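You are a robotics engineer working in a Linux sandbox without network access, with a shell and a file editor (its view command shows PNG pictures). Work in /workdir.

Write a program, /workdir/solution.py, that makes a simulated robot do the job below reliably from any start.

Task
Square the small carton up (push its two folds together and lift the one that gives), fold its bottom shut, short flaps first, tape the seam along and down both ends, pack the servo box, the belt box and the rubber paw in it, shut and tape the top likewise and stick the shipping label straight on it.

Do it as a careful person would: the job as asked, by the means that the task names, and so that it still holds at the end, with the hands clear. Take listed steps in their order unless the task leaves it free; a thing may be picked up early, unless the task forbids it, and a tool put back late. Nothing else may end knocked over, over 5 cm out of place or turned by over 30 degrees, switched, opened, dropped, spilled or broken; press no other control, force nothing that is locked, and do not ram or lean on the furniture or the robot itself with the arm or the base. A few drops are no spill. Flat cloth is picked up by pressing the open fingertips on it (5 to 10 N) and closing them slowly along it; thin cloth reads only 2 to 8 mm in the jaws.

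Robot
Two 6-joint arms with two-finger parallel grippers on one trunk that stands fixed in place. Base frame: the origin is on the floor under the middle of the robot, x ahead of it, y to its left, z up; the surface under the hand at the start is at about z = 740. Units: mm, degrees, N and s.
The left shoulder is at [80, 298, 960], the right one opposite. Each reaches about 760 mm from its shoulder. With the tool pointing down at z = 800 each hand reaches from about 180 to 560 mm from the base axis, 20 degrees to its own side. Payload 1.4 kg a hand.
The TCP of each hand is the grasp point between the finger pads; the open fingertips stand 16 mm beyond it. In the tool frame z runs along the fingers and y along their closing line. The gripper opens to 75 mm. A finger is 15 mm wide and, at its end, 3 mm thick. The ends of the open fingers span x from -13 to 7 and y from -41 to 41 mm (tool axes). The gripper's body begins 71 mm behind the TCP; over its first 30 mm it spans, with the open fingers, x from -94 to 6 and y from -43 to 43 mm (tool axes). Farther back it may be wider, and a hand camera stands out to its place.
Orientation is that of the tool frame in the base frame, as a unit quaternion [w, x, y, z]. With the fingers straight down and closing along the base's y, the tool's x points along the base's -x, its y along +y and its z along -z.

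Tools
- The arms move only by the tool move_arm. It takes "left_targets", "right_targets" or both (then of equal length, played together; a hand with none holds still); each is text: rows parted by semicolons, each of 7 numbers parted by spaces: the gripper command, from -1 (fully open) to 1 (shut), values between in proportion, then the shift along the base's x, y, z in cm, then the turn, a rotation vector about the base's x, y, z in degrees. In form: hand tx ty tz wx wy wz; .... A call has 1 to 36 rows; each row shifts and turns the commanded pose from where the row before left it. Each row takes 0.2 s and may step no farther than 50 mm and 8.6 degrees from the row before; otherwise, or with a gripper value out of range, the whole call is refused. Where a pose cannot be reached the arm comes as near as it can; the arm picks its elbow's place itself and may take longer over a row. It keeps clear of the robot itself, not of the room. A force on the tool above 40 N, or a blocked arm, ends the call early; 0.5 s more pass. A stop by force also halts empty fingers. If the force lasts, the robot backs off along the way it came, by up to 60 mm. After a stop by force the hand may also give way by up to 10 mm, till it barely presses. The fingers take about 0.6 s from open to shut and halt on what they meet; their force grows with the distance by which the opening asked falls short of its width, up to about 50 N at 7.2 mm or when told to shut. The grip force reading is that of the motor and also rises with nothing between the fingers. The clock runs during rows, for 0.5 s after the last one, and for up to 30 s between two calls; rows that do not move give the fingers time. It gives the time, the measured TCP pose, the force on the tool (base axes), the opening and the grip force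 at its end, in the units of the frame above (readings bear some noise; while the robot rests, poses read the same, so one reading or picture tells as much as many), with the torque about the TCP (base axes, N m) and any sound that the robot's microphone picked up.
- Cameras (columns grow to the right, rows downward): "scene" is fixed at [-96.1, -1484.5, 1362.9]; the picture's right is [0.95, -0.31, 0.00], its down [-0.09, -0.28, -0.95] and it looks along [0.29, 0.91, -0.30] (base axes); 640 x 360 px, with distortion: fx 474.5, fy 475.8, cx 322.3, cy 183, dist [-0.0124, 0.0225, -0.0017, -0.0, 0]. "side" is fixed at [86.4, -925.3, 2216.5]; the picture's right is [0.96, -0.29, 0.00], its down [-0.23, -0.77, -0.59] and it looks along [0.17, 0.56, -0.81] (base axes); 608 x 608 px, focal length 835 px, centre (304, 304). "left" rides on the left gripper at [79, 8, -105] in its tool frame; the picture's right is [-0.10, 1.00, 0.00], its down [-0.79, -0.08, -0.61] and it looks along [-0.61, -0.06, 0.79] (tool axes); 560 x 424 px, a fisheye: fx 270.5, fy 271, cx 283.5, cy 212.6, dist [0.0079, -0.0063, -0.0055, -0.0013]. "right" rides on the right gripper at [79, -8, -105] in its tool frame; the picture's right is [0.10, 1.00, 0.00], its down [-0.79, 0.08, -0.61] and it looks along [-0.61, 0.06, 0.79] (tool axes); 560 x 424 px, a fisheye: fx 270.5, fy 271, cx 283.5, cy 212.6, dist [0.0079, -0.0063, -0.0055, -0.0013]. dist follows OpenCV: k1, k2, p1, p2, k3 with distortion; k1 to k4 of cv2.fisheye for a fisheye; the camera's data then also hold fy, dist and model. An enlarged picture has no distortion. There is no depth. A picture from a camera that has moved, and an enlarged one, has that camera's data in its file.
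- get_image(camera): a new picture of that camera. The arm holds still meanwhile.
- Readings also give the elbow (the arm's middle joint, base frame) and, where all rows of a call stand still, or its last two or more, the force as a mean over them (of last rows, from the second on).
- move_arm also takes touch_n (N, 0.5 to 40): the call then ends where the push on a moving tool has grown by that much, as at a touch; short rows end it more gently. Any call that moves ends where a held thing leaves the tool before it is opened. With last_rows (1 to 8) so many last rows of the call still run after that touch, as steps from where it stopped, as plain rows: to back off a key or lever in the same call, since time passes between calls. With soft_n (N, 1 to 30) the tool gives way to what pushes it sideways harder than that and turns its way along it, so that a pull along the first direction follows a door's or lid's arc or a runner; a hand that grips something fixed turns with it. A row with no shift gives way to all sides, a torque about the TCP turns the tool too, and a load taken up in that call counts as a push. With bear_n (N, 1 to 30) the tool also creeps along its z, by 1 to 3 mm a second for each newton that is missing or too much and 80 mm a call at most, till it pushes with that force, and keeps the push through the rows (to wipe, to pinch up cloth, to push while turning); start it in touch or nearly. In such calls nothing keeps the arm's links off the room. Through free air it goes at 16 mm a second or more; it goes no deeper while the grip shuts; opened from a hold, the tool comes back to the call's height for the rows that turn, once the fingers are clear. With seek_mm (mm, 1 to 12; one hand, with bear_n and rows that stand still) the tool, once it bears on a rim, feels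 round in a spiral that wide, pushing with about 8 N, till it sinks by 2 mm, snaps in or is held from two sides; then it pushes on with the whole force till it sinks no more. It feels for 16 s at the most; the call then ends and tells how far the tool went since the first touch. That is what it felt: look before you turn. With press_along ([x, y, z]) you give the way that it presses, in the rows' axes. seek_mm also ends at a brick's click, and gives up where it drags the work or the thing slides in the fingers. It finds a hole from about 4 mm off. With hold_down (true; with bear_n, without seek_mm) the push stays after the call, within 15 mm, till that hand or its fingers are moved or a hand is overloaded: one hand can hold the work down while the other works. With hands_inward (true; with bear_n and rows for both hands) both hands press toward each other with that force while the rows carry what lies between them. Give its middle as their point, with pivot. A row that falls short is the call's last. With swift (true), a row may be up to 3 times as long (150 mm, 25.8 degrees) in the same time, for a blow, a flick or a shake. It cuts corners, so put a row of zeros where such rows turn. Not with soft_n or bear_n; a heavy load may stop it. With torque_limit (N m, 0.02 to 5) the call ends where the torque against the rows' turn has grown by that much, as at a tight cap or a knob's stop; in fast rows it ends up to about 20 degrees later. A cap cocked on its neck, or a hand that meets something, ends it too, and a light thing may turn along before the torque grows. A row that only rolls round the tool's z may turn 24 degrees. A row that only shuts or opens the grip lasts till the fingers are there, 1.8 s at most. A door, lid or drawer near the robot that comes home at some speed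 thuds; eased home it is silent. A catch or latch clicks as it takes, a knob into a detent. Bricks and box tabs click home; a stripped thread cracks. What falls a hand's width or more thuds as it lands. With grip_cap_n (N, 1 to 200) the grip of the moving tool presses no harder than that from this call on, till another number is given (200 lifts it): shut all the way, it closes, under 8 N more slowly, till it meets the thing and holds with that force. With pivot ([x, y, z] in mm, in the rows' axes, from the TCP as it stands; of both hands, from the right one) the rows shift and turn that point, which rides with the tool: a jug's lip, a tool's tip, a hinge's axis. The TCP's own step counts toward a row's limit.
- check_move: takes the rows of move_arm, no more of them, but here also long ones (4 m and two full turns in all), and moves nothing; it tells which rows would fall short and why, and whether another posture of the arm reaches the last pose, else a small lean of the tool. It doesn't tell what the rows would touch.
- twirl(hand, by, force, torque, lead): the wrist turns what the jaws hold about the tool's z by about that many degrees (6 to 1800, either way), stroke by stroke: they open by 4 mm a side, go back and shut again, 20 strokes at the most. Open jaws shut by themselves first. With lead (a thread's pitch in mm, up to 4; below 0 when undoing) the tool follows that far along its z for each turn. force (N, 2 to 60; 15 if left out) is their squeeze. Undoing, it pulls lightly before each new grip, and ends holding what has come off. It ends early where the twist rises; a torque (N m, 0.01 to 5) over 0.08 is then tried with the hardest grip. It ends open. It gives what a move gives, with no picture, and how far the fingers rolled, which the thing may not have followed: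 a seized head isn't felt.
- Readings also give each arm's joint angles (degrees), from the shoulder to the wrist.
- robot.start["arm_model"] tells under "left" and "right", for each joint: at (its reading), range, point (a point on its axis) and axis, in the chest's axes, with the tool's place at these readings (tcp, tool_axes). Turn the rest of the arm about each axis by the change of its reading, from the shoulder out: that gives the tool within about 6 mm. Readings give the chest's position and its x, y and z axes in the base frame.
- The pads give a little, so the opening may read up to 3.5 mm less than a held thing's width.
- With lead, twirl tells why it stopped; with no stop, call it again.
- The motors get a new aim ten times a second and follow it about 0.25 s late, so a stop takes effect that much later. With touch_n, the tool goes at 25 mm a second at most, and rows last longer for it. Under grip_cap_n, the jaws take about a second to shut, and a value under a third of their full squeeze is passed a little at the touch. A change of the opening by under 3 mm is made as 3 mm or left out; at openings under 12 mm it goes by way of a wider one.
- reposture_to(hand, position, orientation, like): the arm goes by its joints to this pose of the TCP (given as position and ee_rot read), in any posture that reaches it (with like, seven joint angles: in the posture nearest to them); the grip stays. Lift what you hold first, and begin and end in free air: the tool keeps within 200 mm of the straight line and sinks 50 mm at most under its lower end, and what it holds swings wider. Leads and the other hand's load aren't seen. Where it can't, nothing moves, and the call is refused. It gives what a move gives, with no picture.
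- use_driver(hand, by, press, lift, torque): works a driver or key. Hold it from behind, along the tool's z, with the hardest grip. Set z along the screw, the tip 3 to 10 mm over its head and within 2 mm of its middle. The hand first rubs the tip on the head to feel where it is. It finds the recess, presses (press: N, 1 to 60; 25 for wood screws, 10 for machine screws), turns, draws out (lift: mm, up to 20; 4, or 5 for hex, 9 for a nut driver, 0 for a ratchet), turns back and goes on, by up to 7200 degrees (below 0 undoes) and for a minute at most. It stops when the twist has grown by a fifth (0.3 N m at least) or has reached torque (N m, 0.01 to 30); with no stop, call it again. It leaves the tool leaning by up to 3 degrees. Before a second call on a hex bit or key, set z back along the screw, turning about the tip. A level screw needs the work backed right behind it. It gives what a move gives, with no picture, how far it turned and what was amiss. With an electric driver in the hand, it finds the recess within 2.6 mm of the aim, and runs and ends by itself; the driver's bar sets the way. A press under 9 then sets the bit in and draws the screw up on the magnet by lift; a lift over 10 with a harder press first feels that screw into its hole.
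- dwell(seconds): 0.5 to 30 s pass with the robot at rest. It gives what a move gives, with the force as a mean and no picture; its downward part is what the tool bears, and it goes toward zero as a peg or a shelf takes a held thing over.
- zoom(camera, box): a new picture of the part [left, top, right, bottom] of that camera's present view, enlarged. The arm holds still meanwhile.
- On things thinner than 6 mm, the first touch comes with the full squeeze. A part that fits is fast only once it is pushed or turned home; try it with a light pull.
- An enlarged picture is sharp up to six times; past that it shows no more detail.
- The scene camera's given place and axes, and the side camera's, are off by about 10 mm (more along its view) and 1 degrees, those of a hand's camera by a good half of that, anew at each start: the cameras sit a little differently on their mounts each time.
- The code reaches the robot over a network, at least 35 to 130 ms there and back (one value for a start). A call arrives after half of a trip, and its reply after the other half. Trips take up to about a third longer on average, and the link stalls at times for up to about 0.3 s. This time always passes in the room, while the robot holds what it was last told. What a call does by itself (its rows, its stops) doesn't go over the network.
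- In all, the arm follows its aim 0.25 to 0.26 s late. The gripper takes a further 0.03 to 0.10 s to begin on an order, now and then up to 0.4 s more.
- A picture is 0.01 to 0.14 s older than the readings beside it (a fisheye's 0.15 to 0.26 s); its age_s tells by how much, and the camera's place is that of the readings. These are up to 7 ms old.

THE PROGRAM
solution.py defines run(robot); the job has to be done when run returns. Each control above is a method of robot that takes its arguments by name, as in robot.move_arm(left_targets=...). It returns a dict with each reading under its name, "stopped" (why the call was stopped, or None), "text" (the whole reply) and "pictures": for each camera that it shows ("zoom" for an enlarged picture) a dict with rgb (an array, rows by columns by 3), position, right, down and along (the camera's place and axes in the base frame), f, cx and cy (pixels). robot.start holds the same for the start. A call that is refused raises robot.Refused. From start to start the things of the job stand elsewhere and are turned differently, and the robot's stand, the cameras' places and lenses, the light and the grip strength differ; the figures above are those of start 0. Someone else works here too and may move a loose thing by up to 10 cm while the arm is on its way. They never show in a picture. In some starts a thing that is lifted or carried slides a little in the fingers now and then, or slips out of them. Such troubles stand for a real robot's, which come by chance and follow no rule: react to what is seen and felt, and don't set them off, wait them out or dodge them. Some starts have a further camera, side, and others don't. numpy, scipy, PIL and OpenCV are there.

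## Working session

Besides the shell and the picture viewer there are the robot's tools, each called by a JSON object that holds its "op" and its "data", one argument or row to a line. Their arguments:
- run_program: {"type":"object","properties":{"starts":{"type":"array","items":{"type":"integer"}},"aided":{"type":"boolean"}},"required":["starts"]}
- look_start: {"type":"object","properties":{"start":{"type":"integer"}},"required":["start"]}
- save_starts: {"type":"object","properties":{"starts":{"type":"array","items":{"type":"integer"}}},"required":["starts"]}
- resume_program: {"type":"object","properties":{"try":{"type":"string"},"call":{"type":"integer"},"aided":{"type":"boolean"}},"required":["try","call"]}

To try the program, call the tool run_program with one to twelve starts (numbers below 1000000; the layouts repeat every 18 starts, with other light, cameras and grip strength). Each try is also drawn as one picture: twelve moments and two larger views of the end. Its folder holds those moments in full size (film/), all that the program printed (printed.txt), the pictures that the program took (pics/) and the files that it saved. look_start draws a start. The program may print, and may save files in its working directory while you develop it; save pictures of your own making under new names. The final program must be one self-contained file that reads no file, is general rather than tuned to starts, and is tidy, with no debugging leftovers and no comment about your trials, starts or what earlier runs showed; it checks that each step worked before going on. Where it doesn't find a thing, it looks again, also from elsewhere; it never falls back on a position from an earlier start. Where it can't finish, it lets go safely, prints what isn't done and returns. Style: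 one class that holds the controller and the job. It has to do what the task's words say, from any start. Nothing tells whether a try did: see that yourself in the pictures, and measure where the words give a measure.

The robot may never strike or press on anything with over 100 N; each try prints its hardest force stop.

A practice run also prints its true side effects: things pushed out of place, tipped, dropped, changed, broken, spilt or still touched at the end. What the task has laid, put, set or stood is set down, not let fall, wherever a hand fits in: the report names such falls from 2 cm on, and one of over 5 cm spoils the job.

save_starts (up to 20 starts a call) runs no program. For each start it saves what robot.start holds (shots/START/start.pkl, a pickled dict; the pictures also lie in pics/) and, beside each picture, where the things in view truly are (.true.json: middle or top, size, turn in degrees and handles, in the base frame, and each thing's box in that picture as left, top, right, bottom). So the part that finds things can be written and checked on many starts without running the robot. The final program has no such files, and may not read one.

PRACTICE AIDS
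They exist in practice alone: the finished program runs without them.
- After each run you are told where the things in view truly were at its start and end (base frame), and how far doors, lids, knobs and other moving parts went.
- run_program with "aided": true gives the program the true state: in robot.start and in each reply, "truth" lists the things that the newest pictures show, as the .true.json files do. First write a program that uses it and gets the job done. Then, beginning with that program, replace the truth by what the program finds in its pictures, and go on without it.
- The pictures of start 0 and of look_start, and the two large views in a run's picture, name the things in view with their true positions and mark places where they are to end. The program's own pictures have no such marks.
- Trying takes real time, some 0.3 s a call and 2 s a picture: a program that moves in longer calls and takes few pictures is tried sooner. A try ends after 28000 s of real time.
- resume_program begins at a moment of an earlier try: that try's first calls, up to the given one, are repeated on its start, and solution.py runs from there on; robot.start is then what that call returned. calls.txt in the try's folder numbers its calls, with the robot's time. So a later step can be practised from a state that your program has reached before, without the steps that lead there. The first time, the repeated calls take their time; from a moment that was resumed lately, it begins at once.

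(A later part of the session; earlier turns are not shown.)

```bash
cd /workdir && cat src/a_head.py src/b_math.py src/c_shapes.py
```

```text
"""Make up, pack, tape and label a small carton with a two-armed robot.

The arms are soft and read their poses some millimetres wrong. So the job begins with a survey, in which
the hand cameras calibrate the arms and map the table. From then on each step looks, acts and looks again.
Units are mm, degrees and N, and places are given in the base frame unless they say otherwise.
"""
import re
from collections import namedtuple
from types import SimpleNamespace

import cv2
import numpy as np
from scipy.linalg import block_diag
from scipy.spatial.distance import cdist
from scipy.spatial.transform import Rotation

X, Y, Z = np.eye(3)
ZERO = np.zeros(3)
TABLE = 740.0

# The robot
HANDS = ('left', 'right')
SIDE = {'left': -1, 'right': 1}
OTHER = {'left': 'right', 'right': 'left'}
SHOULDER = {'left': np.array([60.0, 300, 960]), 'right': np.array([60.0, -300, 960])}
SHOULDER_LINK, UPPER_ARM, FOREARM, WRIST_LINK, ELBOW_BEND = 20.0, 264.0, 252.25, 74.0, 13.76
WRIST_TO_TCP = np.array([44.0, 0, 166.3])
JOINT_RANGE = np.array([[-148, 173], [-88, 118], [ELBOW_BEND + 19, 175], [-88, 88], [2, 178], [-118, 118]])
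STIFFNESS = np.array([80, 80, 80, 11.5, 11.5, 11.5])    # N m per radian at the motors
PLAY = np.array([0, 0.04, 0.12, 0.35, 1.0, 0])          # degrees per N m that the motors do not read
HOME = np.array([-10, 12, 95, 68, 90, -10])
OPEN, SHUT = 75.0, 0.0
TIP = np.array([0, 0, 16.0])
CAMERA = np.array([79.0, 0, -105])
GAZE = np.array([-0.3, 0, 0.954])                       # the line of sight that the fingers leave free
SURVEY_JOINTS = np.array([[0, 19, 106, 49, 131, -84], [27, 15, 119, 1, 99, -86], [24, 42, 60, 77, 78, -93],
                          [31, 40, 89, 76, 144, -101], [62, 14, 131, 62, 143, 3], [51, 31, 78, 72, 93, 103],
                          [19, 26, 93, 52, 53, 77], [-6, 16, 107, 56, 49, 78], [-31, 10, 140, -15, 43, 101]])

MAP_STEP = 5.0
MAP_X, MAP_Y = np.arange(150, 800, MAP_STEP), np.arange(-780, 500, MAP_STEP)

# The carton: inner size, the heights of its walls (the short ones are lower), its flaps and the tape's width
LENGTH, WIDTH, CARD, FLAP, TAPE = 220.0, 150.0, 3.5, 76.0, 48.0
HINGES = np.array([44.0, 44, 48, 48])    # from the middle of the walls at -x, +x, -y and +y
CREASE_MOMENTS = (300.0, 300, 420, 420)    # N mm
SHORT, LONG = (0, 1), (3, 2)    # the flaps that the left and the right hand fold

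# The tape gun as it lies on its side, with x from its handle to its roller
HUB = np.array([37.0, 11, 29])
HANDLE = np.array([-90.0, -15, 29])
ROLLER = np.array([143.0, -45, 29])
GUN_CENTRE, GUN_WEIGHT = np.array([15.0, -5, 26]), 5.0
HOIST = np.array([430.0, -430, 55, 0])    # where it is lifted and lowered, well inside the table's edges: x, y, yaw and roll
TURNOVER = np.array([430.0, -440, -113, 180])    # where it is turned over if it has fallen on its wrong side

# The things to pack lie on a board about as thick as the carton's floor, and the label on a feeder
BOARD, FEEDER = TABLE + 8, TABLE + 75
LABEL_Y = -28.0    # where the label goes, from the seam

SURE = 0.16    # the least score at which a fit of the carton's edges is believed

# The carton's heading while its short flaps are folded, while it is shut and taped, and while it is packed
WORK_YAW, TAPE_YAW, PACK_YAW = -39.0, -31.0, -132.0

Pose = namedtuple('Pose', 'p R')
Box = namedtuple('Box', 'p R half')
# The tool's point `tip` is to be at p and to exert force and moment there; along `gives` it goes where the work lets it.
Aim = namedtuple('Aim', 'p R tip force moment gives', defaults=(TIP, ZERO, ZERO, ZERO))

# The carton's middle and heading, the angle between its walls, the fold of the flaps at the end that is worked on,
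# whether it lies on a long wall, whether its other end is shut, and whether the end that is worked on is taped.
Carton = namedtuple('Carton', 'x y yaw wall flaps lying shut taped', defaults=(False,))
# A thing's parts for many guesses at once: their middles, their half axes as columns, and which of them are round.
Solids = namedtuple('Solids', 'centres halves round')

# A small thing: the measure of its colour and the levels of that to try, its size, and its corners for a size.
Thing = namedtuple('Thing', 'name measure levels size corners')
# Where a thing was seen: the frame of its underside, and its size as it lies.
Sight = namedtuple('Sight', 'p R size')
# Where a thing goes in the carton, how far from its middle it is gripped, and how the tool leans along and across it.
Berth = namedtuple('Berth', 'p offset lean tilt')

TRUNK = [Box(np.array([60.0, 0, 821]), np.eye(3), np.array([100, 400, 36])),
         Box(np.array([-30.0, 0, 1000]), np.eye(3), np.array([40, 60, 300]))]


# ---------------------------------------------------------------------------------------------------- geometry

def vec(*values):
    return np.array(values, float)


def stack(*parts):
    """Join arrays of like or broadcastable shape along a new last axis."""
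    return np.stack(np.broadcast_arrays(*parts), -1).astype(float)


def norm(v):
    return np.linalg.norm(v, axis=-1)


def unit(v):
    return v / (norm(v)[..., None] + 1e-12)


def dot(a, b):
    return (a * b).sum(-1)


def sind(angle):
    return np.sin(np.radians(angle))


def cosd(angle):
    return np.cos(np.radians(angle))


def atand(y, x):
    return np.degrees(np.arctan2(y, x))


def wrap(angle, period=360):
    return (angle + period / 2) % period - period / 2


def heading(angle):
    return stack(cosd(angle), sind(angle), 0)


def mix(a, b, angle):
    """The direction that lies `angle` from a toward b, which is square to it."""
    return cosd(angle)[..., None] * a + sind(angle)[..., None] * b


def spin(axis, angle):
    return turned(np.outer(angle, unit(axis))).reshape(np.shape(angle) + (3, 3))


def turned(rotation_vector):
    return Rotation.from_rotvec(rotation_vector, degrees=True).as_matrix()


def rotvec(R):
    return Rotation.from_matrix(R).as_rotvec(degrees=True)


def axes(z, x):
    """The orientation with this z axis whose x axis is nearest to x."""
    z = unit(z)
    x = unit(x - z * dot(x, z)[..., None])
    return stack(x, np.cross(z, x), z)


def jaw_axes(z, closing, camera_side):
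    """The tool orientation with its fingers along z, closing along that line, the camera toward that side."""
    x = np.cross(closing, z)
    return axes(z, x if x @ camera_side > 0 else -x)


def on_table(x, y, yaw):
    return Pose(vec(x, y, TABLE), spin(Z, yaw))


def at(frame, x, y, z):
    return frame.p + stack(x, y, z) @ frame.R.T


def way(frame, x, y, z):
    return frame.R @ vec(x, y, z)


def local(frame, points):
    return (points - frame.p) @ frame.R


def yaw_of(frame):
    return atand(frame.R[1, 0], frame.R[0, 0])


def grid(*ranges):
    """All combinations of the given values, one in each row."""
    return stack(*np.meshgrid(*ranges, indexing='ij')).reshape(-1, len(ranges))


def distinct(rows, scale):
    """The rows whose first numbers differ by more than the scale from those of all rows that were kept before."""
    kept = []
    for row in rows:
        if all(norm((row - other)[:len(scale)] / scale) > 1 for other in kept):
            kept.append(row)
    return kept


def box_gap(box, centres, radii):
    """How far the nearest of some spheres is from a box."""
    beyond = np.abs(local(box, centres)) - box.half
    return (norm(np.maximum(beyond, 0)) + np.minimum(beyond.max(-1), 0) - radii).min(-1)


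# -------------------------------------------------------------------------------------------------- kinematics

def forward(hand, q):
    """The tool's pose and each joint's place and axis at the joint angles q, for one posture or many."""
    side = SIDE[hand]
    turn, shoulder, elbow, pitch, swing, roll = np.moveaxis(np.asarray(q, float), -1, 0)
    out, across = heading(side * turn), heading(side * turn + 90)
    first = SHOULDER[hand] + 0 * out
    second = first + SHOULDER_LINK * out
    third = second + UPPER_ARM * mix(Z, out, shoulder)
    fourth = third + FOREARM * mix(Z, out, shoulder + elbow - ELBOW_BEND)
    last_link = mix(Z, out, shoulder + elbow + pitch)
    wrist = fourth + WRIST_LINK * last_link
    hinge = np.cross(across, last_link)
    z = mix(last_link, across, side * (90 - swing))
    x = mix(hinge, np.cross(z, hinge), side * roll)
    R = stack(x, np.cross(z, x), z)
    places = np.stack([first, second, third, fourth, wrist, wrist], -2)
    directions = np.stack([side * Z + 0 * out, across, across, across, side * hinge, side * z], -2)
    return Pose(wrist + R @ WRIST_TO_TCP, R), places, directions


def inverse(hand, pose):
    """The joint angles for one tool pose or many, and the degrees that are left to the nearest limit."""
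    side = SIDE[hand]
    x, z = pose.R[..., 0], pose.R[..., 2]
    wrist = pose.p - pose.R @ WRIST_TO_TCP - SHOULDER[hand]
    turn = atand(wrist[..., 1], wrist[..., 0])
    out, across = heading(turn), heading(turn + 90)
    slope = atand(dot(z, out), z[..., 2]) % 360
    last_link = mix(Z, out, slope)
    span = wrist - WRIST_LINK * last_link - SHOULDER_LINK * out
    cosine = (dot(span, span) - UPPER_ARM ** 2 - FOREARM ** 2) / (2 * UPPER_ARM * FOREARM)
    bend = np.degrees(np.arccos(np.clip(cosine, -1, 1)))
    shoulder = atand(dot(span, out), span[..., 2]) - atand(FOREARM * sind(bend), UPPER_ARM + FOREARM * cosd(bend))
    hinge = np.cross(across, last_link)
    q = stack(side * turn, shoulder, bend + ELBOW_BEND, slope - shoulder - bend - ELBOW_BEND,
              90 - side * atand(dot(z, across), dot(z, last_link)), side * atand(dot(np.cross(hinge, x), z), dot(hinge, x)))
    margin = np.minimum(q - JOINT_RANGE[:, 0], JOINT_RANGE[:, 1] - q).min(-1)
    return q, margin - 500 * np.maximum(cosine - 1, 0)


def margin_of(hand, aim):
    return inverse(hand, Pose(aim.p - aim.R @ aim.tip, aim.R))[1]


def shifted(hand, pose, change):
    """The pose that results when the joints turn by change(tool pose, joint places, joint axes)."""
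    q = inverse(hand, pose)[0]
    before, places, directions = forward(hand, q)
    after = forward(hand, q + change(before, places, directions))[0]
    return Pose(pose.p + after.p - before.p, after.R @ before.R.T @ pose.R)


def droop(tool, places, directions):
    """The degrees by which each joint gives under the arm's own weight, unseen by its motor."""
    centres = [places[1:3].mean(0), places[2:4].mean(0), places[3], places[4], at(tool, -44, 0, -100)]
    moments = np.cross(np.array(centres) - places[:, None], -9.81e-3 * Z)
    return PLAY * dot(np.triu(np.tile([1.0, 1.0, 0.4, 0.35, 0.8], (6, 1)), -1), dot(moments, directions[:, None]))


def loaded(hand, pose, point, force, moment):
    """The pose to command so that the soft arm, standing at `pose`, exerts a force at `point` and a moment."""
    def wind_up(_, places, directions):
        return np.degrees(dot(directions, np.cross(point - places, force) / 1000 + moment) / STIFFNESS)
    return shifted(hand, pose, wind_up)


def rows_text(opening, rows):
    """Rows of shifts in mm and turns in degrees, as the robot takes them."""
    return '; '.join(' '.join(f'{value:.4f}' for value in (1 - 2 * opening / OPEN, *row[:3] / 10, *row[3:]))
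                     for row in rows)


def arm_spheres(hand, q, opening, load=()):
    """Centres and radii of spheres that cover an arm, its hand and the load's spheres (in tool axes)."""
    tool, places, directions = forward(hand, q)
    fingers = [(x, side * (opening / 2 + y), z, r) for side in (-1, 1) for x, y, z, r in
               ((1, 2, 10, 7), (-3, 4, -5, 11), (-7, 8, -25, 16), (-8, 14, -50, 17), (-38, 10, -50, 17), (-66, 10, -64, 14))]
    body = [(x, y, -84, 22) for x in (-74, -44, -14) for y in (-30, 0, 30)]
    rest = [(-44, 0, -122, 34), (15, 0, -112, 12), (48, 0, -112, 12), (84, -8 * SIDE[hand], -112, 19)]
    held = np.array(fingers + body + rest + list(load), float)
    centres = [tool.p[..., None, :] + held[:, :3] @ np.swapaxes(tool.R, -1, -2)]
    for joint, count in ((1, 6), (2, 7), (3, 3)):
        share = np.linspace(0, 1, count)[:, None]
        centres.append((1 - share) * places[..., [joint], :] + share * places[..., [joint + 1], :])
    centres.append(places[..., [4], :] - 45 * SIDE[hand] * directions[..., [4], :])
    return np.concatenate(centres, -2), np.r_[held[:, 3], np.full(17, 38.0)]


# ----------------------------------------------------------------------------------------------------- cameras

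def distort(lens, angle):
    k, square = lens.dist, angle * angle
    return 1 + square * (k[0] + square * (k[1] + square * (k[2] + square * k[3])))


def pixels(lens, points):
    """Where a fisheye lens shows points that are given in its own axes."""
    radius = np.hypot(points[..., 0], points[..., 1]) + 1e-9
    angle = np.arctan2(radius, points[..., 2])
    return points[..., :2] * (angle * distort(lens, angle) / radius)[..., None] * lens.focal + lens.centre


def bearings(lens, uv):
    """The directions, in the camera's own axes, in which pixels look."""
    flat = (uv - lens.centre) / lens.focal
    angle = radius = norm(flat) + 1e-9
    for _ in range(6):
        angle = radius / distort(lens, angle)
    return stack(*np.moveaxis(flat, -1, 0) * np.sin(angle) / radius, np.cos(angle))


def project(view, points):
    return pixels(view, local(view, points))


def on_level(view, uv, height):
    """The points at the given height that pixels show."""
    rays = bearings(view, uv) @ view.R.T
    return view.p + rays * ((height - view.p[2]) / rays[..., 2:])


def sample(image, uv):
    """An image's values at any array of pixel places; zero outside it."""
    flat = uv.reshape(-1, 2).astype(np.float32)
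    padded = np.pad(flat, ((0, -len(flat) % 512), (0, 0))).reshape(-1, 512, 2)
    values = cv2.remap(image, padded, None, cv2.INTER_LINEAR)
    return values.reshape(-1, *image.shape[2:])[:len(flat)].reshape(uv.shape[:-1] + image.shape[2:])


def feature_tracks(views):
    """Lists of (view number, pixel) that show one and the same feature."""
    sift = cv2.SIFT_create(2000, contrastThreshold=0.012)
    found = []
    for view in views:
        keys, looks = sift.detectAndCompute(cv2.cvtColor(view.rgb, cv2.COLOR_RGB2GRAY), view.clear)
        uv = np.array([key.pt for key in keys]) - 0.25
        found.append((uv, np.sqrt(looks / looks.sum(1, keepdims=True)), bearings(view, uv)))
    parent = {}

    def root(item):
        while parent.setdefault(item, item) != item:
            item = parent[item]
        return item

    for i, (_, looks_i, rays_i) in enumerate(found):
        for j, (_, looks_j, rays_j) in enumerate(found[:i]):
            likeness = looks_i @ looks_j.T
            planes = np.cross(unit(views[i].p - views[j].p), rays_i @ views[i].R.T)
            likeness[np.abs(planes @ views[j].R @ rays_j.T) > 0.15] = 0
            a, b = np.arange(len(likeness)), likeness.argmax(1)
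            best, mutual = likeness[a, b], likeness.argmax(0)[b] == a
            likeness[a, b] = 0
            keep = mutual & (1 - best < 0.6 * (1 - likeness.max(1)))
< truncated lines 356-418 >
...iness(tint), 0.3, 0.7)


def blueness(tint):
    return -tint[..., 2]


def blackness(tint):
    return -tint[..., 0] - 3 * np.maximum(np.abs(rosiness(tint) - 0.05) - 0.15, 0) - 2 * np.maximum(warmth(tint) + 0.2, 0)


def whiteness(tint):
    return tint[..., 0] - np.maximum(warmth(tint) + 0.25, 0)


def edge_maps(view):
    """For eight directions across an edge, how clear such an edge is at each pixel, from 0 to 1."""
    du, dv = (cv2.Sobel(view.tint * np.float32([1, 3, 3]), -1, *order) for order in ((1, 0), (0, 1)))
    uu, uv, vv = dot(du, du), dot(du, dv), dot(dv, dv)
    total = uu + vv + 1e-9
    peak = cv2.dilate(total, np.ones((3, 3))) + 5 * np.median(total[view.clear > 0])
    strength = np.where(view.clear > 0, total / peak, 0)
    return [(strength * ((uu * cosd(a) ** 2 + uv * sind(2 * a) + vv * sind(a) ** 2) / total) ** 3).astype(np.float32)
            for a in np.arange(8) * 22.5]


def blurred_edges(views, blur):
    """Each view's edge maps, blurred and set one below the other. They are kept with the view."""
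    for view in views:
        if 0 not in view.edges:
            view.edges[0] = edge_maps(view)
        if blur not in view.edges:
            view.edges[blur] = np.vstack([cv2.GaussianBlur(edges, (0, 0), blur) for edges in view.edges[0]])
    return [view.edges[blur] for view in views]


def outline(solids):
    """Samples along the edges of one set of solids: their part, and their place and direction in its half axes."""
    samples = []
    for part, (halves, is_round) in enumerate(zip(solids.halves, solids.round)):
        size = 2 * norm(halves.T)
        if is_round:
            angles, ends = grid(np.linspace(0, 360, int(size[0] / 3), endpoint=False), (-1, 1)).T
            samples.append((part, heading(angles) + ends[:, None] * Z, heading(angles + 90)))
            continue
        for axis in np.flatnonzero(size > 8):
            count = int(size[axis] / 14) + 2
            places = grid((2 * np.arange(count) + 1) / count - 1, (-1, 1), (-1, 1))
            samples.append((part, np.roll(places, axis, 1), np.eye(3)[axis] + 0 * places))
    parts, places, directions = zip(*samples)
    return np.repeat(parts, list(map(len, places))), np.vstack(places), np.vstack(directions)


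def spots(solids, parts, places):
    """The points that lie at these places in these parts."""
    weights = np.zeros((len(parts), len(solids.round), 4))
    weights[np.arange(len(parts)), parts] = np.c_[places, np.ones(len(parts))]
    frames = np.concatenate([np.swapaxes(solids.halves, -1, -2), solids.centres[..., None, :]], -2)
    return weights.reshape(len(parts), -1) @ frames.reshape(*frames.shape[:-3], -1, 3)


def unhidden(solids, points, eye):
    """Which points none of the solids hides from the eye."""
    into = np.linalg.inv(solids.halves * np.where(solids.round[:, None], (0.8, 0.8, 1), 1)[:, None])
    start = ((points + 0.5 * unit(eye - points)) - solids.centres[:, None]) @ into.transpose(0, 2, 1)
    along = (eye - points) @ into.transpose(0, 2, 1) + 1e-9
    middle, half = -start / along, np.abs(0.999 / along)
    return ~(np.maximum((middle - half).max(-1), 0) < (middle + half).min(-1)).any(0)


def edge_score(views, maps, shape, about):
    """A function that tells for guesses near `about` how well the shape's edges lie on edges in the views.

    Also returns on how many samples it is based.
    """
    solids = shape(about)
    parts, places, directions = outline(solids)
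    points = spots(solids, parts, places)
    onward = points + unit(np.einsum('nij,nj->ni', solids.halves[parts], directions))
    shown = []
    for view, image in zip(views, maps):
        uv = project(view, points)
        seen = unhidden(solids, points, view.p) & (sample(view.clear, uv) > 0)
        du, dv = (project(view, onward) - uv)[seen].T
        rows = np.round(atand(du, -dv) / 22.5) % 8 * len(view.clear)
        shown.append((view, image, seen, stack(0, rows)))
    count = max(10, sum(seen.sum() for _, _, seen, _ in shown))

    def score(guesses):
        everywhere = spots(shape(guesses), parts, places)
        total = sum(sample(image, np.clip(project(view, everywhere[..., seen, :]), 0, np.flip(view.clear.shape) - 1)
                           + shift).sum(-1) for view, image, seen, shift in shown if seen.any())
        return (total + np.zeros(guesses.shape[:-1])) / count
    return score, count


def colour_score(views, images, shape, about):
    """A function that tells for guesses how well the shape's parts lie on its colour in the views."""
    halves = shape(about).halves
    inner = np.array([[0.7, 0.7, 0.7], [-0.7, -0.7, 0.7], [0.7, -0.7, -0.7], [-0.7, 0.7, -0.7], [0, 0, 0]])
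    parts, places = np.repeat(np.arange(len(halves)), len(inner)), np.tile(inner, (len(halves), 1))

    def score(guesses):
        points = spots(shape(guesses), parts, places)
        return np.mean([sample(image, project(view, points)).mean(-1) for view, image in zip(views, images)], 0)
    return score


def placed(solids, origin, R):
    centres, halves, is_round = solids
    return Solids(origin[..., None, :] + centres @ np.swapaxes(R, -1, -2), R[..., None, :, :] @ halves, np.array(is_round))


def blocks(*parts):
    """Upright solids from rows of middle, size and roundness."""
    return Solids(np.array([part[0] for part in parts], float), np.array([np.diag(part[1]) / 2 for part in parts]),
                  np.array([part[2] for part in parts]))


def standing(solids):
    """The shape of a rigid thing as a function of its x, y, yaw and, if given, its height above the table."""
    return lambda guess: placed(solids, stack(guess[..., 0], guess[..., 1], TABLE + guess[..., 3:].sum(-1)),
                                spin(Z, guess[..., 2]))


GUN = blocks((HANDLE, (126, 22, 34), False), (HUB, (73, 73, 52), True), (HUB, (106, 106, 48), True),
             (ROLLER, (24, 24, 50), True), ((7, -4.5, 1.5), (100, 53, 3), False))
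GUN_RED = ((HANDLE - 10 * X, (120, 12, 12), False), (HUB + 24 * Z, (60, 60, 4), True))    # the hub shows on one side only
GUN_PROFILE = grid(0, (-60, 64), (0, 58))
GUN_SPHERES = np.array([[-135, -15, 29, 24], [-100, -15, 29, 24], [-20, -15, 29, 30], [37, 11, 29, 60],
                        [95, -25, 29, 36], [140, -42, 29, 30]], float)


def gun_frame(x, y, yaw, roll):
    """The gun's frame where it rests on the table, rolled about its length from the side on which it belongs."""
    R = spin(Z, yaw) @ spin(X, roll)
    return Pose(vec(x, y, TABLE - (GUN_PROFILE @ R[2]).min()) - HUB[2] * R[:, 2] * (X + Y), R)


def gun_gap(one, other):
    """By how many millimetres and degrees two places of the gun differ."""
    return norm(np.r_[one[:2] - other[:2], 2 * wrap(one[2:] - other[2:])])


def resting(solids, roll):
    """The shape of the gun's solids, rolled so far, as a function of its x, y and yaw."""
    frame = gun_frame(0, 0, 0, roll)
    return standing(placed(solids, frame.p - TABLE * Z, frame.R))


def gun_grip(x, lean, camera_side, roll=0):
    """The gun's pose in tool axes when its handle is gripped at x from above, leaning toward the roller."""
    R = axes(mix(-Z, X, lean), camera_side).T @ spin(X, roll)
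    return Pose(-R @ vec(x, HANDLE[1], HANDLE[2] - 7 * cosd(roll)), R)


TAPE_GRIP, SWING_GRIP = gun_grip(-42, 15, X), gun_grip(-105, 10, X, 180)
CARRY_GRIPS = {roll: [gun_grip(x, lean, side, roll) for lean, side in ((30, -X), (10, -X), (15, X), (-10, X), (-25, X))]
               for roll, x in ((0, -58), (180, -70))}


FLAT = Carton(0, 0, 0, 2.0, np.zeros(4), True, False)
SHEET_RIM = np.vstack([grid(np.linspace(-185, 185, 19), (-124, 124), 0), grid((-185, 185), np.linspace(-104, 104, 11), 0)])


def carton_shape(carton):
    """The carton's walls, working flaps, other flaps and tapes as a function of x, y, yaw, wall angle and four folds."""
    def shape(guess):
        wall, folds = guess[..., 3], guess[..., 4:]
        across = heading(wall)
        along = X + 0 * across
        runs = np.stack([across, across, along, along], -2)
        outward = np.stack([heading(wall + 90), heading(wall - 90), 0 * along - Y, 0 * along + Y], -2)
        middles = np.stack([-LENGTH * along, LENGTH * along, -WIDTH * across, WIDTH * across], -2) / 2 + CARD / 2 * outward
        spans = vec(WIDTH, WIDTH, LENGTH, LENGTH)[:, None] / 2
        centres, halves = [middles], [stack(runs * spans, outward * CARD / 2, HINGES[:, None] * Z)]
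        for end, angles in ((Z, folds), (-Z, 0 * folds + 90 * carton.shut)):
            centres.append(middles + HINGES[:, None] * end + FLAP / 2 * mix(end, -outward, angles))
            halves.append(stack(runs * (spans - 3), CARD / 2 * mix(outward, end, angles), FLAP / 2 * mix(end, -outward, angles)))
        for end in [Z] * carton.taped + [-Z] * carton.shut:
            centres.append(0 * along[..., None, :] + (HINGES[-1] + CARD / 2 - 21) * end)
            halves.append(stack((LENGTH / 2 + CARD + 1) * along, TAPE / 2 * across, 22 * Z)[..., None, :, :])
        height = CARD + WIDTH / 2 * sind(wall) if carton.lying else middle_height(carton)
        return placed((np.concatenate(centres, -2), np.concatenate(halves, -3), [False] * (9 + len(centres))),
                      stack(guess[..., 0], guess[..., 1], TABLE + height), spin(Z, guess[..., 2]) @ spin(X, 90 * carton.lying))
    return shape


def middle_height(carton):
    """How high the middle of the standing carton's walls is above the table."""
    return HINGES[-1] + (CARD / 2 if carton.shut else FLAP)


def carton_numbers(carton):
    return np.r_[carton[:4], carton.flaps].astype(float)


def leeway(carton):
    """By how much each of the carton's numbers may be off after it has been handled."""
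    opened = carton.wall > 5
    return np.r_[12, 12, 5, 1.5 if carton.shut or carton.taped else 5 * opened, np.full(4, 5 * (opened and not carton.taped))]


def carton_frame(carton):
    return on_table(carton.x, carton.y, carton.yaw)


def carton_box(carton):
    frame, solids = carton_frame(carton), carton_shape(carton)(carton_numbers(carton))
    corners = local(frame, solids.centres[:, None] + grid(*[(-1, 1)] * 3) @ solids.halves.transpose(0, 2, 1)).reshape(-1, 3)
    return Box(at(frame, *(corners.min(0) + corners.max(0)) / 2), frame.R, np.ptp(corners, axis=0) / 2)


def crease(carton, flap):
    """The middle of the crease of a flap, with the x axis pointing into the carton and z out of its open end."""
    solids = carton_shape(carton)(carton_numbers(carton))
    _, outward, end = solids.halves[flap].T
    return Pose(solids.centres[flap] + end, axes(end, -outward))


def square_frame(carton):
    """The frame on the table that best fits a standing carton whose corners are not quite square."""
    return on_table(carton.x, carton.y, carton.yaw + (carton.wall - 90) / 2)


def top_of(carton):
    """How high the shut end of the standing carton is above the table."""
    return middle_height(carton) + HINGES[-1] + CARD


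def tape_shown(view, carton, runs):
    """At which places along the seam, and on down the end walls, a view shows tape."""
    frame, end, run = square_frame(carton), LENGTH / 2 + CARD, runs[:, None]
    points = at(frame, np.clip(run, -end, end), vec(-42, -8, 8, 42), top_of(carton) - np.maximum(np.abs(run) - end, 0))
    normals = np.where(np.abs(run) > end, np.sign(run) * frame.R[:, 0], Z)
    uv = project(view, points)
    in_view = (sample(view.clear, uv) > 0).all(-1) & (dot(unit(view.p - points[:, 1]), normals) > 0.2)
    return in_view & (warmth(sample(view.tint, uv)) @ vec(-0.5, 0.5, 0.5, -0.5) > 0.12)


def seam_is_taped(views, carton):
    return np.max([tape_shown(view, carton, np.linspace(-100, 100, 9)) for view in views], 0).sum() >= 7


def block_corners(length, width, height):
    return grid((-length / 2, length / 2), (-width / 2, width / 2), (0, height))


DOME = np.vstack([radius * heading(np.arange(0, 360, 20)) + z * Z for radius, z in ((21, 2), (22, 11), (17, 24), (8, 31))])
SERVO = Thing('servo box', rosiness, np.geomspace(0.08, 0.9, 12), (62, 44, 32), block_corners)
BELT = Thing('belt box', blueness, np.arange(0.1, 0.9, 0.08), (90, 40, 26), block_corners)
PAW = Thing('rubber paw', blackness, np.arange(-5, -2.6, 0.12), (44, 44, 33), lambda *size: DOME)
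LABEL = Thing('label', whiteness, np.arange(4.2, 5.6, 0.08), (114, 76, 0), block_corners)
LABEL_SHEET = blocks((ZERO, (*LABEL.size[:2], 0.3), False))
# The short flaps sweep the carton's ends as they are folded, so all goes in its middle, with the paw on the servo box.
BERTHS = {'servo box': Berth(vec(0, -22, 5), 0, -4, -4), 'belt box': Berth(vec(2, 33, 8), 18, -10, 16),
          'rubber paw': Berth(vec(0, -22, 36), 0, -4, -7)}
COMPASS = heading(np.arange(0, 360, 15))


def fit_outline(view, rim, corners):
    """Lay the shadow that corners cast from the eye over a blob's rim, both in one level plane.

    The corners are given relative to that plane. Returns the x, y and yaw that fit best, and the mean miss.
    """
    yaws = np.arange(-90, 90, 0.5 if np.ptp(corners[:, 2]) == 0 else 3)
    turned_corners, places = corners @ spin(Z, -yaws), np.tile((rim.min(0) + rim.max(0)) / 2, (len(yaws), 1))
    reach, weight = (rim @ COMPASS.T).max(0), 1
    for _ in range(4):
        rays = places[:, None] + turned_corners - view.p
        miss = reach - ((view.p + rays * (rim[0, 2] - view.p[2]) / rays[..., 2:]) @ COMPASS.T).max(1)
        places += 2 * (weight * miss) @ COMPASS / np.sum(weight + 0 * miss, -1, keepdims=True)
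        weight = 1 / (1 + (miss / 4) ** 2)
    misses = np.minimum(np.abs(miss), 6).mean(-1)
    return (*places[misses.argmin(), :2], yaws[misses.argmin()], misses.min())


def blobs_like(view, thing, size, base, tint):
    """Rows of x, y, yaw and miss for all blobs, at all levels of its colour, that are about as large as a thing."""
    measure = np.where(view.clear > 0, thing.measure(tint), -np.inf)
    corners, fits = thing.corners(*size) - size[2] / 2 * Z, [(0, 0, 0, 6)]
    for level in thing.levels:
        mask = cv2.morphologyEx((measure > level).astype(np.uint8), cv2.MORPH_CLOSE, np.ones((3, 3)))
        for contour in cv2.findContours(mask, cv2.RETR_LIST, cv2.CHAIN_APPROX_SIMPLE)[0]:
            rim = on_level(view, cv2.convexHull(contour)[:, 0], base + size[2] / 2)
            if 0.6 < cv2.contourArea(rim[:, :2].astype(np.float32)) / size[0] / size[1] < 2.4:
                fits.append(fit_outline(view, rim, corners))
    return np.array(fits)


def on_map(field, points):
    return sample(field, stack(points[..., 1] - MAP_Y[0], points[..., 0] - MAP_X[0]) / MAP_STEP)


def spread_over(places, points):
    """Points of a thing on the table, for each of many rows of its x, y and yaw."""
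    return stack(places[..., :1], places[..., 1:2], TABLE) + points @ np.swapaxes(spin(Z, places[..., 2]), -1, -2)


def distances(mask):
    """For each cell of a map, how far it is to the nearest cell outside the mask."""
    return MAP_STEP * np.maximum(cv2.distanceTransform(mask, cv2.DIST_L2, 5) - 0.5, 0)
```

```bash
cd /workdir && cat src/d_arm.py
```

```text
class Packer:
    """The controller of both arms, what it sees, and the job."""

    def __init__(self, robot):
        self.robot = robot
        self.reading = robot.start
        self.random = np.random.default_rng(0)
        self.errors = {hand: np.zeros(12) for hand in HANDS}    # of six joint readings, camera place and camera turn
        self.mount = {}    # each hand camera's pose on its tool, as told
        self.wood = {}    # the table's tint in each hand camera
        self.order = {hand: self.read_pose(hand) for hand in HANDS}    # the commanded poses, in the robot's own terms
        self.lag = {hand: np.zeros(6) for hand in HANDS}    # what has to be added to an aim for the hand to get there
        self.opening = {hand: OPEN for hand in HANDS}
        self.load = {hand: () for hand in HANDS}    # spheres that cover what a hand holds
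        self.busy = {hand: False for hand in HANDS}    # whether a hand presses on something or holds it
        self.heard = ''
        self.floor = TABLE + 130    # free travel stays above this height
        self.edge_room = self.free_room = None    # maps of the distance to the table's edge and to the things on it
        self.leaflet = self.gun = None
        self.carton = self.last_seen = None    # the carton as it should now be, and as it was last seen
        self.sealed = False    # whether the end that is worked on was seen to be fully taped
        self.bench = self.dock = None    # where the carton is folded and taped, and where it is packed
        self.park = self.gun_home = None    # where the gun lies ready, and where it belongs
        self.held = {}    # the width of what a hand carries, and how to lay that down should the job break off
        self.slant = 0    # how far the fingers that hold the label point aside of its length
        self.to_pack = [SERVO, BELT, PAW]
        self.sights = {}    # where the small things were last seen

    # ------------------------------------------------------------------------------------------------ the arms

    def read_pose(self, hand):
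        w, x, y, z = self.reading[f'{hand}_ee_rot']
        return Pose(vec(*self.reading[f'{hand}_position']), Rotation.from_quat([x, y, z, w]).as_matrix())

    def width(self, hand):
        return self.reading[f'{hand}_width']

    def true_pose(self, hand, read):
        return shifted(hand, read, lambda *arm: self.errors[hand][:6] + droop(*arm))

    def as_read(self, hand, true):
        return shifted(hand, true, lambda *arm: -self.errors[hand][:6] - droop(*arm))

    def pose(self, hand):
        return self.true_pose(hand, self.read_pose(hand))

    def joints(self, hand):
        return inverse(hand, self.order[hand])[0]

    def command(self, hand, aim):
        """The pose to order for an aim, and whether it is turned as asked.

        Where the arm falls short, the tool leans outward, or else the joints stop at their ends.
        """
        def order(lean):
            R = spin(np.cross(aim.p - SHOULDER[hand], Z), lean) @ turned(self.lag[hand][3:]) @ aim.R
            pose = Pose(aim.p + self.lag[hand][:3] - R @ aim.tip, R)
            return pose if inverse(hand, pose)[1] < -12 else self.as_read(hand, loaded(hand, pose, aim.p, aim.force, aim.moment))
        for lean in range(0, 41, 2):
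            pose = order(lean)
            if inverse(hand, pose)[1] > 2:
                return pose, lean == 0
        q, margin = inverse(hand, order(0))
        if margin < -10:
            raise RuntimeError(f'the {hand} hand cannot reach {aim.p.round()}')
        return forward(hand, np.clip(q, *(JOINT_RANGE + (3, -3)).T))[0], False

    def play(self, paths, step=35, swing=7, rest=0, **options):
        """Move hands together through lists of commanded poses, in rows of at most `step` mm and `swing` degrees."""
        rows = []
        for leg in zip(*[zip([self.order[hand], *path], path) for hand, path in paths.items()]):
            moves = np.array([np.r_[end.p - start.p, rotvec(end.R @ start.R.T)] for start, end in leg])
            count = 1 + int(max(norm(moves[:, :3]).max() / step, norm(moves[:, 3:]).max() / swing))
            rows += [moves / count] * count
        rows += [np.zeros((len(paths), 6))] * rest
        self.heard = ''
        for first in range(0, len(rows), 36):
            self.run_rows(list(paths), np.array(rows[first:first + 36]), options)

    def run_rows(self, hands, rows, options):
        """Make one call with rows of shifts and turns for each hand, and keep track of the commanded poses."""
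        targets = {f'{hand}_targets': rows_text(self.opening[hand], rows[:, i]) for i, hand in enumerate(hands)}
        self.reading = self.robot.move_arm(**targets, **options)
        self.heard += str(self.reading.get('heard') or '')
        trouble = self.reading['stopped']
        short = re.search(r'(left|right) hand out of reach.*?row (\d+).*?by ([\d.]+) mm and ([\d.]+)', self.reading['text'])
        if short and not trouble:
            trouble, rows = short[0], rows[:int(short[2])]
            last = rows[-1, hands.index(short[1])]
            rows[-1] *= max(1 - (float(short[3]) + 5 * float(short[4])) / (norm(last[:3]) + 5 * norm(last[3:]) + 1e-6), 0)
        for row in rows:
            for hand, move in zip(hands, row):
                self.order[hand] = Pose(self.order[hand].p + move[:3], turned(move[3:]) @ self.order[hand].R)
        if self.reading['stopped']:
            self.order = {hand: self.read_pose(hand) for hand in HANDS}
        for hand, (width, _) in list(self.held.items()):
            if self.width(hand) < width - 8 or f'({hand} hand): the held thing left' in str(trouble):
                self.carries(hand, ())
                trouble = f'the {hand} hand has lost what it held'
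        if trouble:
            raise RuntimeError(f'a move ended early: {trouble}')

    def carries(self, hand, spheres, put_back=None):
        """Note the spheres that cover what a hand now holds, if anything, and how to lay it down."""
        self.load[hand] = spheres
        self.held.pop(hand, None)
        if put_back:
            self.held[hand] = self.width(hand), put_back

    def drive(self, step=12, swing=5, gain=0.5, turn_gain=0.0, **aims):
        """Move hands in straight lines to an aim or through a list of aims, and learn how far they lag behind."""
        aims = {hand: aim if isinstance(aim, list) else [aim] for hand, aim in aims.items()}
        commands = {hand: [self.command(hand, aim) for aim in path] for hand, path in aims.items()}
        self.play({hand: [pose for pose, _ in path] for hand, path in commands.items()}, step, swing)
        misses = {}
        for hand, path in aims.items():
            aim, pose, as_asked = path[-1], self.pose(hand), commands[hand][-1][1]
            self.busy[hand] = aim.force.any() or len(self.load[hand]) > 0
            misses[hand] = aim.p - at(pose, *aim.tip)
            self.lag[hand] = self.lag[hand] + np.r_[gain * (misses[hand] - aim.gives * (misses[hand] @ aim.gives)),
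                                                    turn_gain * as_asked * rotvec(aim.R @ pose.R.T)]
            self.lag[hand] = np.clip(self.lag[hand], -vec(25, 25, 25, 8, 8, 8), vec(25, 25, 25, 8, 8, 8))
        return misses

    def settle(self, within=2.0, step=15, turn_gain=0.0, **aims):
        """Drive to aims in free air, and again until the hands are there."""
        for _ in range(4):
            if max(map(norm, self.drive(step, gain=0.8, turn_gain=turn_gain, **aims).values())) < within:
                return

    def lower(self, hand, aims):
        """Bring open fingers down round a thing in short steps, and give up if they land on it."""
        for aim in aims:
            if self.drive(10, **{hand: aim})[hand][2] < -5 and self.reading[f'{hand}_wrist_force'][2] > 5:
                raise RuntimeError(f'the {hand} hand comes down on something')

    def grip(self, hand, opening, **options):
        self.opening[hand] = opening
        self.play({hand: [self.order[hand]]}, **options)
        return self.width(hand)

    def wait(self, seconds):
        self.reading = self.robot.dwell(seconds=seconds)

    def room(self, hand, q):
        """How much room postures have, beyond a margin, to the table's things, the robot, the leaflet and the carton."""
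        centres, radii = self.spheres(hand, q)
        other, other_radii = self.spheres(OTHER[hand], inverse(OTHER[hand], self.read_pose(OTHER[hand]))[0])
        apart = (cdist(centres.reshape(-1, 3), other) - other_radii).min(-1).reshape(centres.shape[:-1])
        from_base = norm(centres[..., :-17, :2] - SHOULDER[hand][:2]) - radii[:-17]
        boxes = TRUNK + [box for box in (self.leaflet, self.carton and carton_box(self.carton)) if box]
        return stack((centres[..., 2] - radii).min(-1) - self.floor, (apart - radii).min(-1) - 45, from_base.min(-1) - 90,
                     *[box_gap(box, centres, radii) - 25 for box in boxes])

    def spheres(self, hand, q):
        return arm_spheres(hand, q + self.errors[hand][:6], self.opening[hand], self.load[hand])

    def route(self, hand, goal):
        """Joint angles along a short free way to the posture `goal`, or None. Near its ends it may have less room."""
        start = self.joints(hand)
        lever = vec(6, 6, 5, 3, 3, 2)
        noise = self.random.normal(size=(400, 2, 6)) * np.linspace(0.3, 1.6, 400)[:, None, None] * (12, 12, 14, 18, 14, 14)
        vias = np.array([0.8 * start + 0.2 * goal, 0.2 * start + 0.8 * goal]) + noise - vec(0, 8, 3, -6, 0, 0)
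        vias[::3] = (start + goal) / 2 + 1.5 * noise[::3, :1] - vec(0, 10, 3, -6, 0, 0)
        ways = [np.vstack([start, via, goal]) for via in np.clip(vias, JOINT_RANGE[:, 0] + 6, JOINT_RANGE[:, 1] - 6)]
        ways.sort(key=lambda corners: norm(np.diff(corners, axis=0) * lever).sum())
        for corners in [np.array([start, goal])] + ways:
            marks = np.r_[0, np.cumsum(norm(np.diff(corners, axis=0) * lever) + 1e-6)]
            gone = np.linspace(0, marks[-1], int(marks[-1] / 20) + 2)
            q = stack(*[np.interp(gone, marks, angles) for angles in corners.T])
            room = self.room(hand, q)
            least = np.minimum(room[0] + 0.1 * gone[:, None], room[-1] + 0.1 * gone[::-1, None])
            if (room > np.minimum(least, 0) - 3).all() and np.allclose(inverse(hand, forward(hand, q)[0])[0], q):
                return q
        return None

    def travel(self, **goals):
        """Bring hands through free air, one after the other, to aims or to joint angles. An idle hand makes way."""
        idle = {hand for hand in HANDS if not self.busy[hand]}
        for hand, goal in goals.items():
            idle.discard(hand)
            self.lag[hand] = np.zeros(6)
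            q = inverse(hand, self.command(hand, goal)[0])[0] if isinstance(goal, Aim) else goal
            may_yield = idle and q is not HOME
            path = None if may_yield and self.room(hand, q)[1] < 0 else self.route(hand, q)
            if path is None and may_yield:
                self.travel(**{OTHER[hand]: HOME})
                path = self.route(hand, q)
            if path is None:
                raise RuntimeError(f'the {hand} hand finds no free way')
            self.follow(hand, path)

    def follow(self, hand, path):
        self.lag[hand] = np.zeros(6)
        self.play({hand: [Pose(p, R) for p, R in zip(*forward(hand, path[1:])[0])]}, rest=2)

    # --------------------------------------------------------------------------------------------- the cameras

    def camera_pose(self, view):
        tool, errors, mount = self.true_pose(view.hand, view.tool), self.errors[view.hand], self.mount[view.hand]
        return Pose(at(tool, *mount.p + errors[6:9]), tool.R @ turned(errors[9:]) @ mount.R)

    def picture(self, hand, show_load=False):
        """A view from a hand's camera, with the mask of the pixels that the robot does not cover."""
        shot = self.robot.get_image(camera=hand)['pictures'][hand]
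        tool = self.read_pose(hand)
        self.mount.setdefault(hand, Pose(local(tool, shot['position']), tool.R.T @ axes(shot['along'], shot['right'])))
        view = SimpleNamespace(hand=hand, rgb=shot['rgb'], tint=tint_of(shot['rgb']), tool=tool, edges={},
                               dist=shot['dist'], focal=vec(shot['f'], shot['fy']), centre=vec(shot['cx'], shot['cy']))
        view.p, view.R = self.camera_pose(view)
        view.clear = cv2.circle(np.zeros(view.rgb.shape[:2], np.uint8), view.centre.astype(int), 272, 255, -1)
        for arm in HANDS:
            centres, radii = arm_spheres(arm, inverse(arm, self.pose(arm))[0], self.width(arm),
                                         () if show_load else self.load[arm])
            for centre, radius in zip(local(view, centres), radii):
                if centre[2] > 0.3 * norm(centre) > 0.4 * radius:
                    cv2.circle(view.clear, pixels(view, centre).astype(int),
                               int(view.focal[0] * np.arcsin(radius / norm(centre))) + 8, 0, -1)
        return view

    def way_to_view(self, hand, target, bearing, elevation, distance):
        """A route to where a hand's camera faces a point from about this bearing, elevation and distance, or None."""
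        stray = self.random.normal(size=(3000, 3)) * np.linspace(0.3, 2, 3000)[:, None]
        eyes = target + (distance + 30 * stray[:, :1]) * mix(heading(bearing + 15 * stray[:, 1]), Z,
                                                            np.minimum(elevation + 8 * stray[:, 2], 88))
        R = axes(target - eyes, heading(self.random.uniform(0, 360, 3000))) @ axes(GAZE, X).T
        q, margin = inverse(hand, Pose(eyes - R @ CAMERA, R))
        cost = dot(stray, stray) + norm(q - self.joints(hand)) / 40
        for batch in np.array_split(np.argsort(np.where(margin > 8, cost, np.inf))[:1500], 10):
            goals = q[batch][(margin[batch] > 8) & (self.room(hand, q[batch]).min(-1) > 5)]
            for path in (self.route(hand, goal) for goal in goals[:2]):
                if path is not None:
                    return path
        return None

    def face(self, hand, target, bearing, elevation=55, distance=380):
        """Turn a hand's camera on a point from the side that is asked for, or else from the side of its own shoulder."""
        if self.pose(hand).p[2] > self.floor:
            self.opening[hand] = SHUT
        x, y, _ = SHOULDER[hand] - target
        for side in ((bearing, elevation), (atand(y, x), 50)):
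            path = self.way_to_view(hand, target, *side, distance)
            if path is not None:
                return self.follow(hand, path)
        raise RuntimeError(f'the {hand} camera finds no place to look from')

    def look(self, hand, *where):
        self.face(hand, *where)
        return self.picture(hand)

    def calibrate(self, views):
        """Adjust views, features and the arms' errors until they agree. Returns the well-placed features."""
        tracks = feature_tracks(views)
        count, size = len(tracks), 6 * len(views)
        view_of, uv = map(np.array, zip(*[sight for track in tracks for sight in track]))
        point_of = np.repeat(np.arange(count), [len(track) for track in tracks])
        rays = np.array([bearings(views[i], pixel) for i, pixel in zip(view_of, uv)])
        lens = views[0]
        for turn, scale in enumerate([15] * 3 + [6] * 3 + [2.5] * 3 + [1] * 9):
            eyes, R = np.array([view.p for view in views])[view_of], np.array([view.R for view in views])[view_of]
            if turn in (0, 3, 6, 9):
                points, good = triangulate(eyes, (R @ rays[..., None])[..., 0], point_of, count)
            seen = points[point_of] - eyes
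            inside = (seen[:, None] @ R)[:, 0]
            error = pixels(lens, inside) - pixels(lens, rays)
            by_point = stack(*[pixels(lens, inside + 1e-3 * e) - pixels(lens, inside) for e in (X, Y, Z)]) \
                @ R.transpose(0, 2, 1) * 1e3
            by_view = np.concatenate([-by_point, np.cross(by_point, seen[:, None])], -1)
            weight = (good[point_of] / (1 + dot(error, error) / scale ** 2) / max(0.4, scale / 3) ** 2)[:, None, None]
            point_t, view_t = weight * by_point.transpose(0, 2, 1), weight * by_view.transpose(0, 2, 1)
            firmness = sum_by(point_of, point_t @ by_point, count) * (1 + 1e-4 * np.eye(3)) + 1e-7 * np.eye(3)
            point_pull = sum_by(point_of, point_t @ error[..., None], count)[..., 0]
            if turn == 12:
                bare = cv2.erode(np.float32(norm(self.table_tints(views)[..., 1:]) < 0.06), np.ones((3, 3)))
                sure = good & (np.linalg.inv(firmness)[:, 2, 2] < 6) & (on_map(bare, points) > 0.5)
                sure &= np.abs(points[:, 2] - TABLE) < 25
                on_top = sure & (np.abs(points[:, 2] - np.median(points[sure, 2])) < 6)
            if turn >= 12:
                firmness[on_top, 2, 2] += 0.25
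                point_pull[on_top, 2] += 0.25 * (points[on_top, 2] - TABLE)
            spread = np.linalg.inv(firmness)
            link = np.zeros((count, len(views), 6, 3))
            link[point_of, view_of] = view_t @ by_point
            link = link.reshape(count, size, 3)
            matrix, pull = self.arm_terms(views)
            matrix[:size, :size] += block_diag(*sum_by(view_of, view_t @ by_view, len(views))) \
                - np.tensordot(link @ spread, link, ((0, 2), (0, 2)))
            pull[:size] += sum_by(view_of, view_t @ error[..., None], len(views)).ravel() \
                - (link @ spread @ point_pull[..., None]).sum(0)[:, 0]
            change = -np.linalg.solve(matrix, pull)
            points = points - (spread @ (point_pull + change[:size] @ link)[..., None])[..., 0]
            for view, step in zip(views, change[:size].reshape(-1, 6)):
                view.p, view.R = view.p + step[:3], turned(np.degrees(step[3:])) @ view.R
            for hand, step in zip(HANDS, change[size:].reshape(2, 12)):
                self.errors[hand] = self.errors[hand] + step
        if (np.bincount(view_of, good[point_of] & (norm(error) < 1), len(views)) > 20).mean() < 0.6:
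            raise RuntimeError('the survey shows too little to calibrate the arms')
        return points[good & (np.trace(spread, axis1=1, axis2=2) < 9)]

    def arm_terms(self, views):
        """Normal equations that tie each view to its arm, and keep the arms' errors small."""
        size = 6 * len(views)
        prior = np.tile(np.repeat([1.5, 1.5, 5, 0.35], 3) ** -2.0, 2)
        slack = np.repeat([0.6, np.radians(0.09)], 3) ** -2.0
        matrix = np.diag(np.r_[np.zeros(size), prior])
        pull = np.r_[np.zeros(size), prior * np.concatenate([self.errors[hand] for hand in HANDS])]
        for i, view in enumerate(views):
            expected = self.camera_pose(view)
            tool, places, directions = forward(view.hand, inverse(view.hand, view.tool)[0])
            by_joints = np.radians(np.vstack([np.cross(directions, expected.p - places).T, directions.T]))
            slope = np.zeros((6, size + 24))
            slope[:, 6 * i:6 * i + 6] = np.eye(6)
            first = size + 12 * HANDS.index(view.hand)
            slope[:, first:first + 12] = -np.hstack([by_joints, block_diag(tool.R, np.radians(tool.R))])
            matrix += slope.T * slack @ slope
            pull += slope.T * slack @ np.r_[view.p - expected.p, np.radians(rotvec(view.R @ expected.R.T))]
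        return matrix, pull
```

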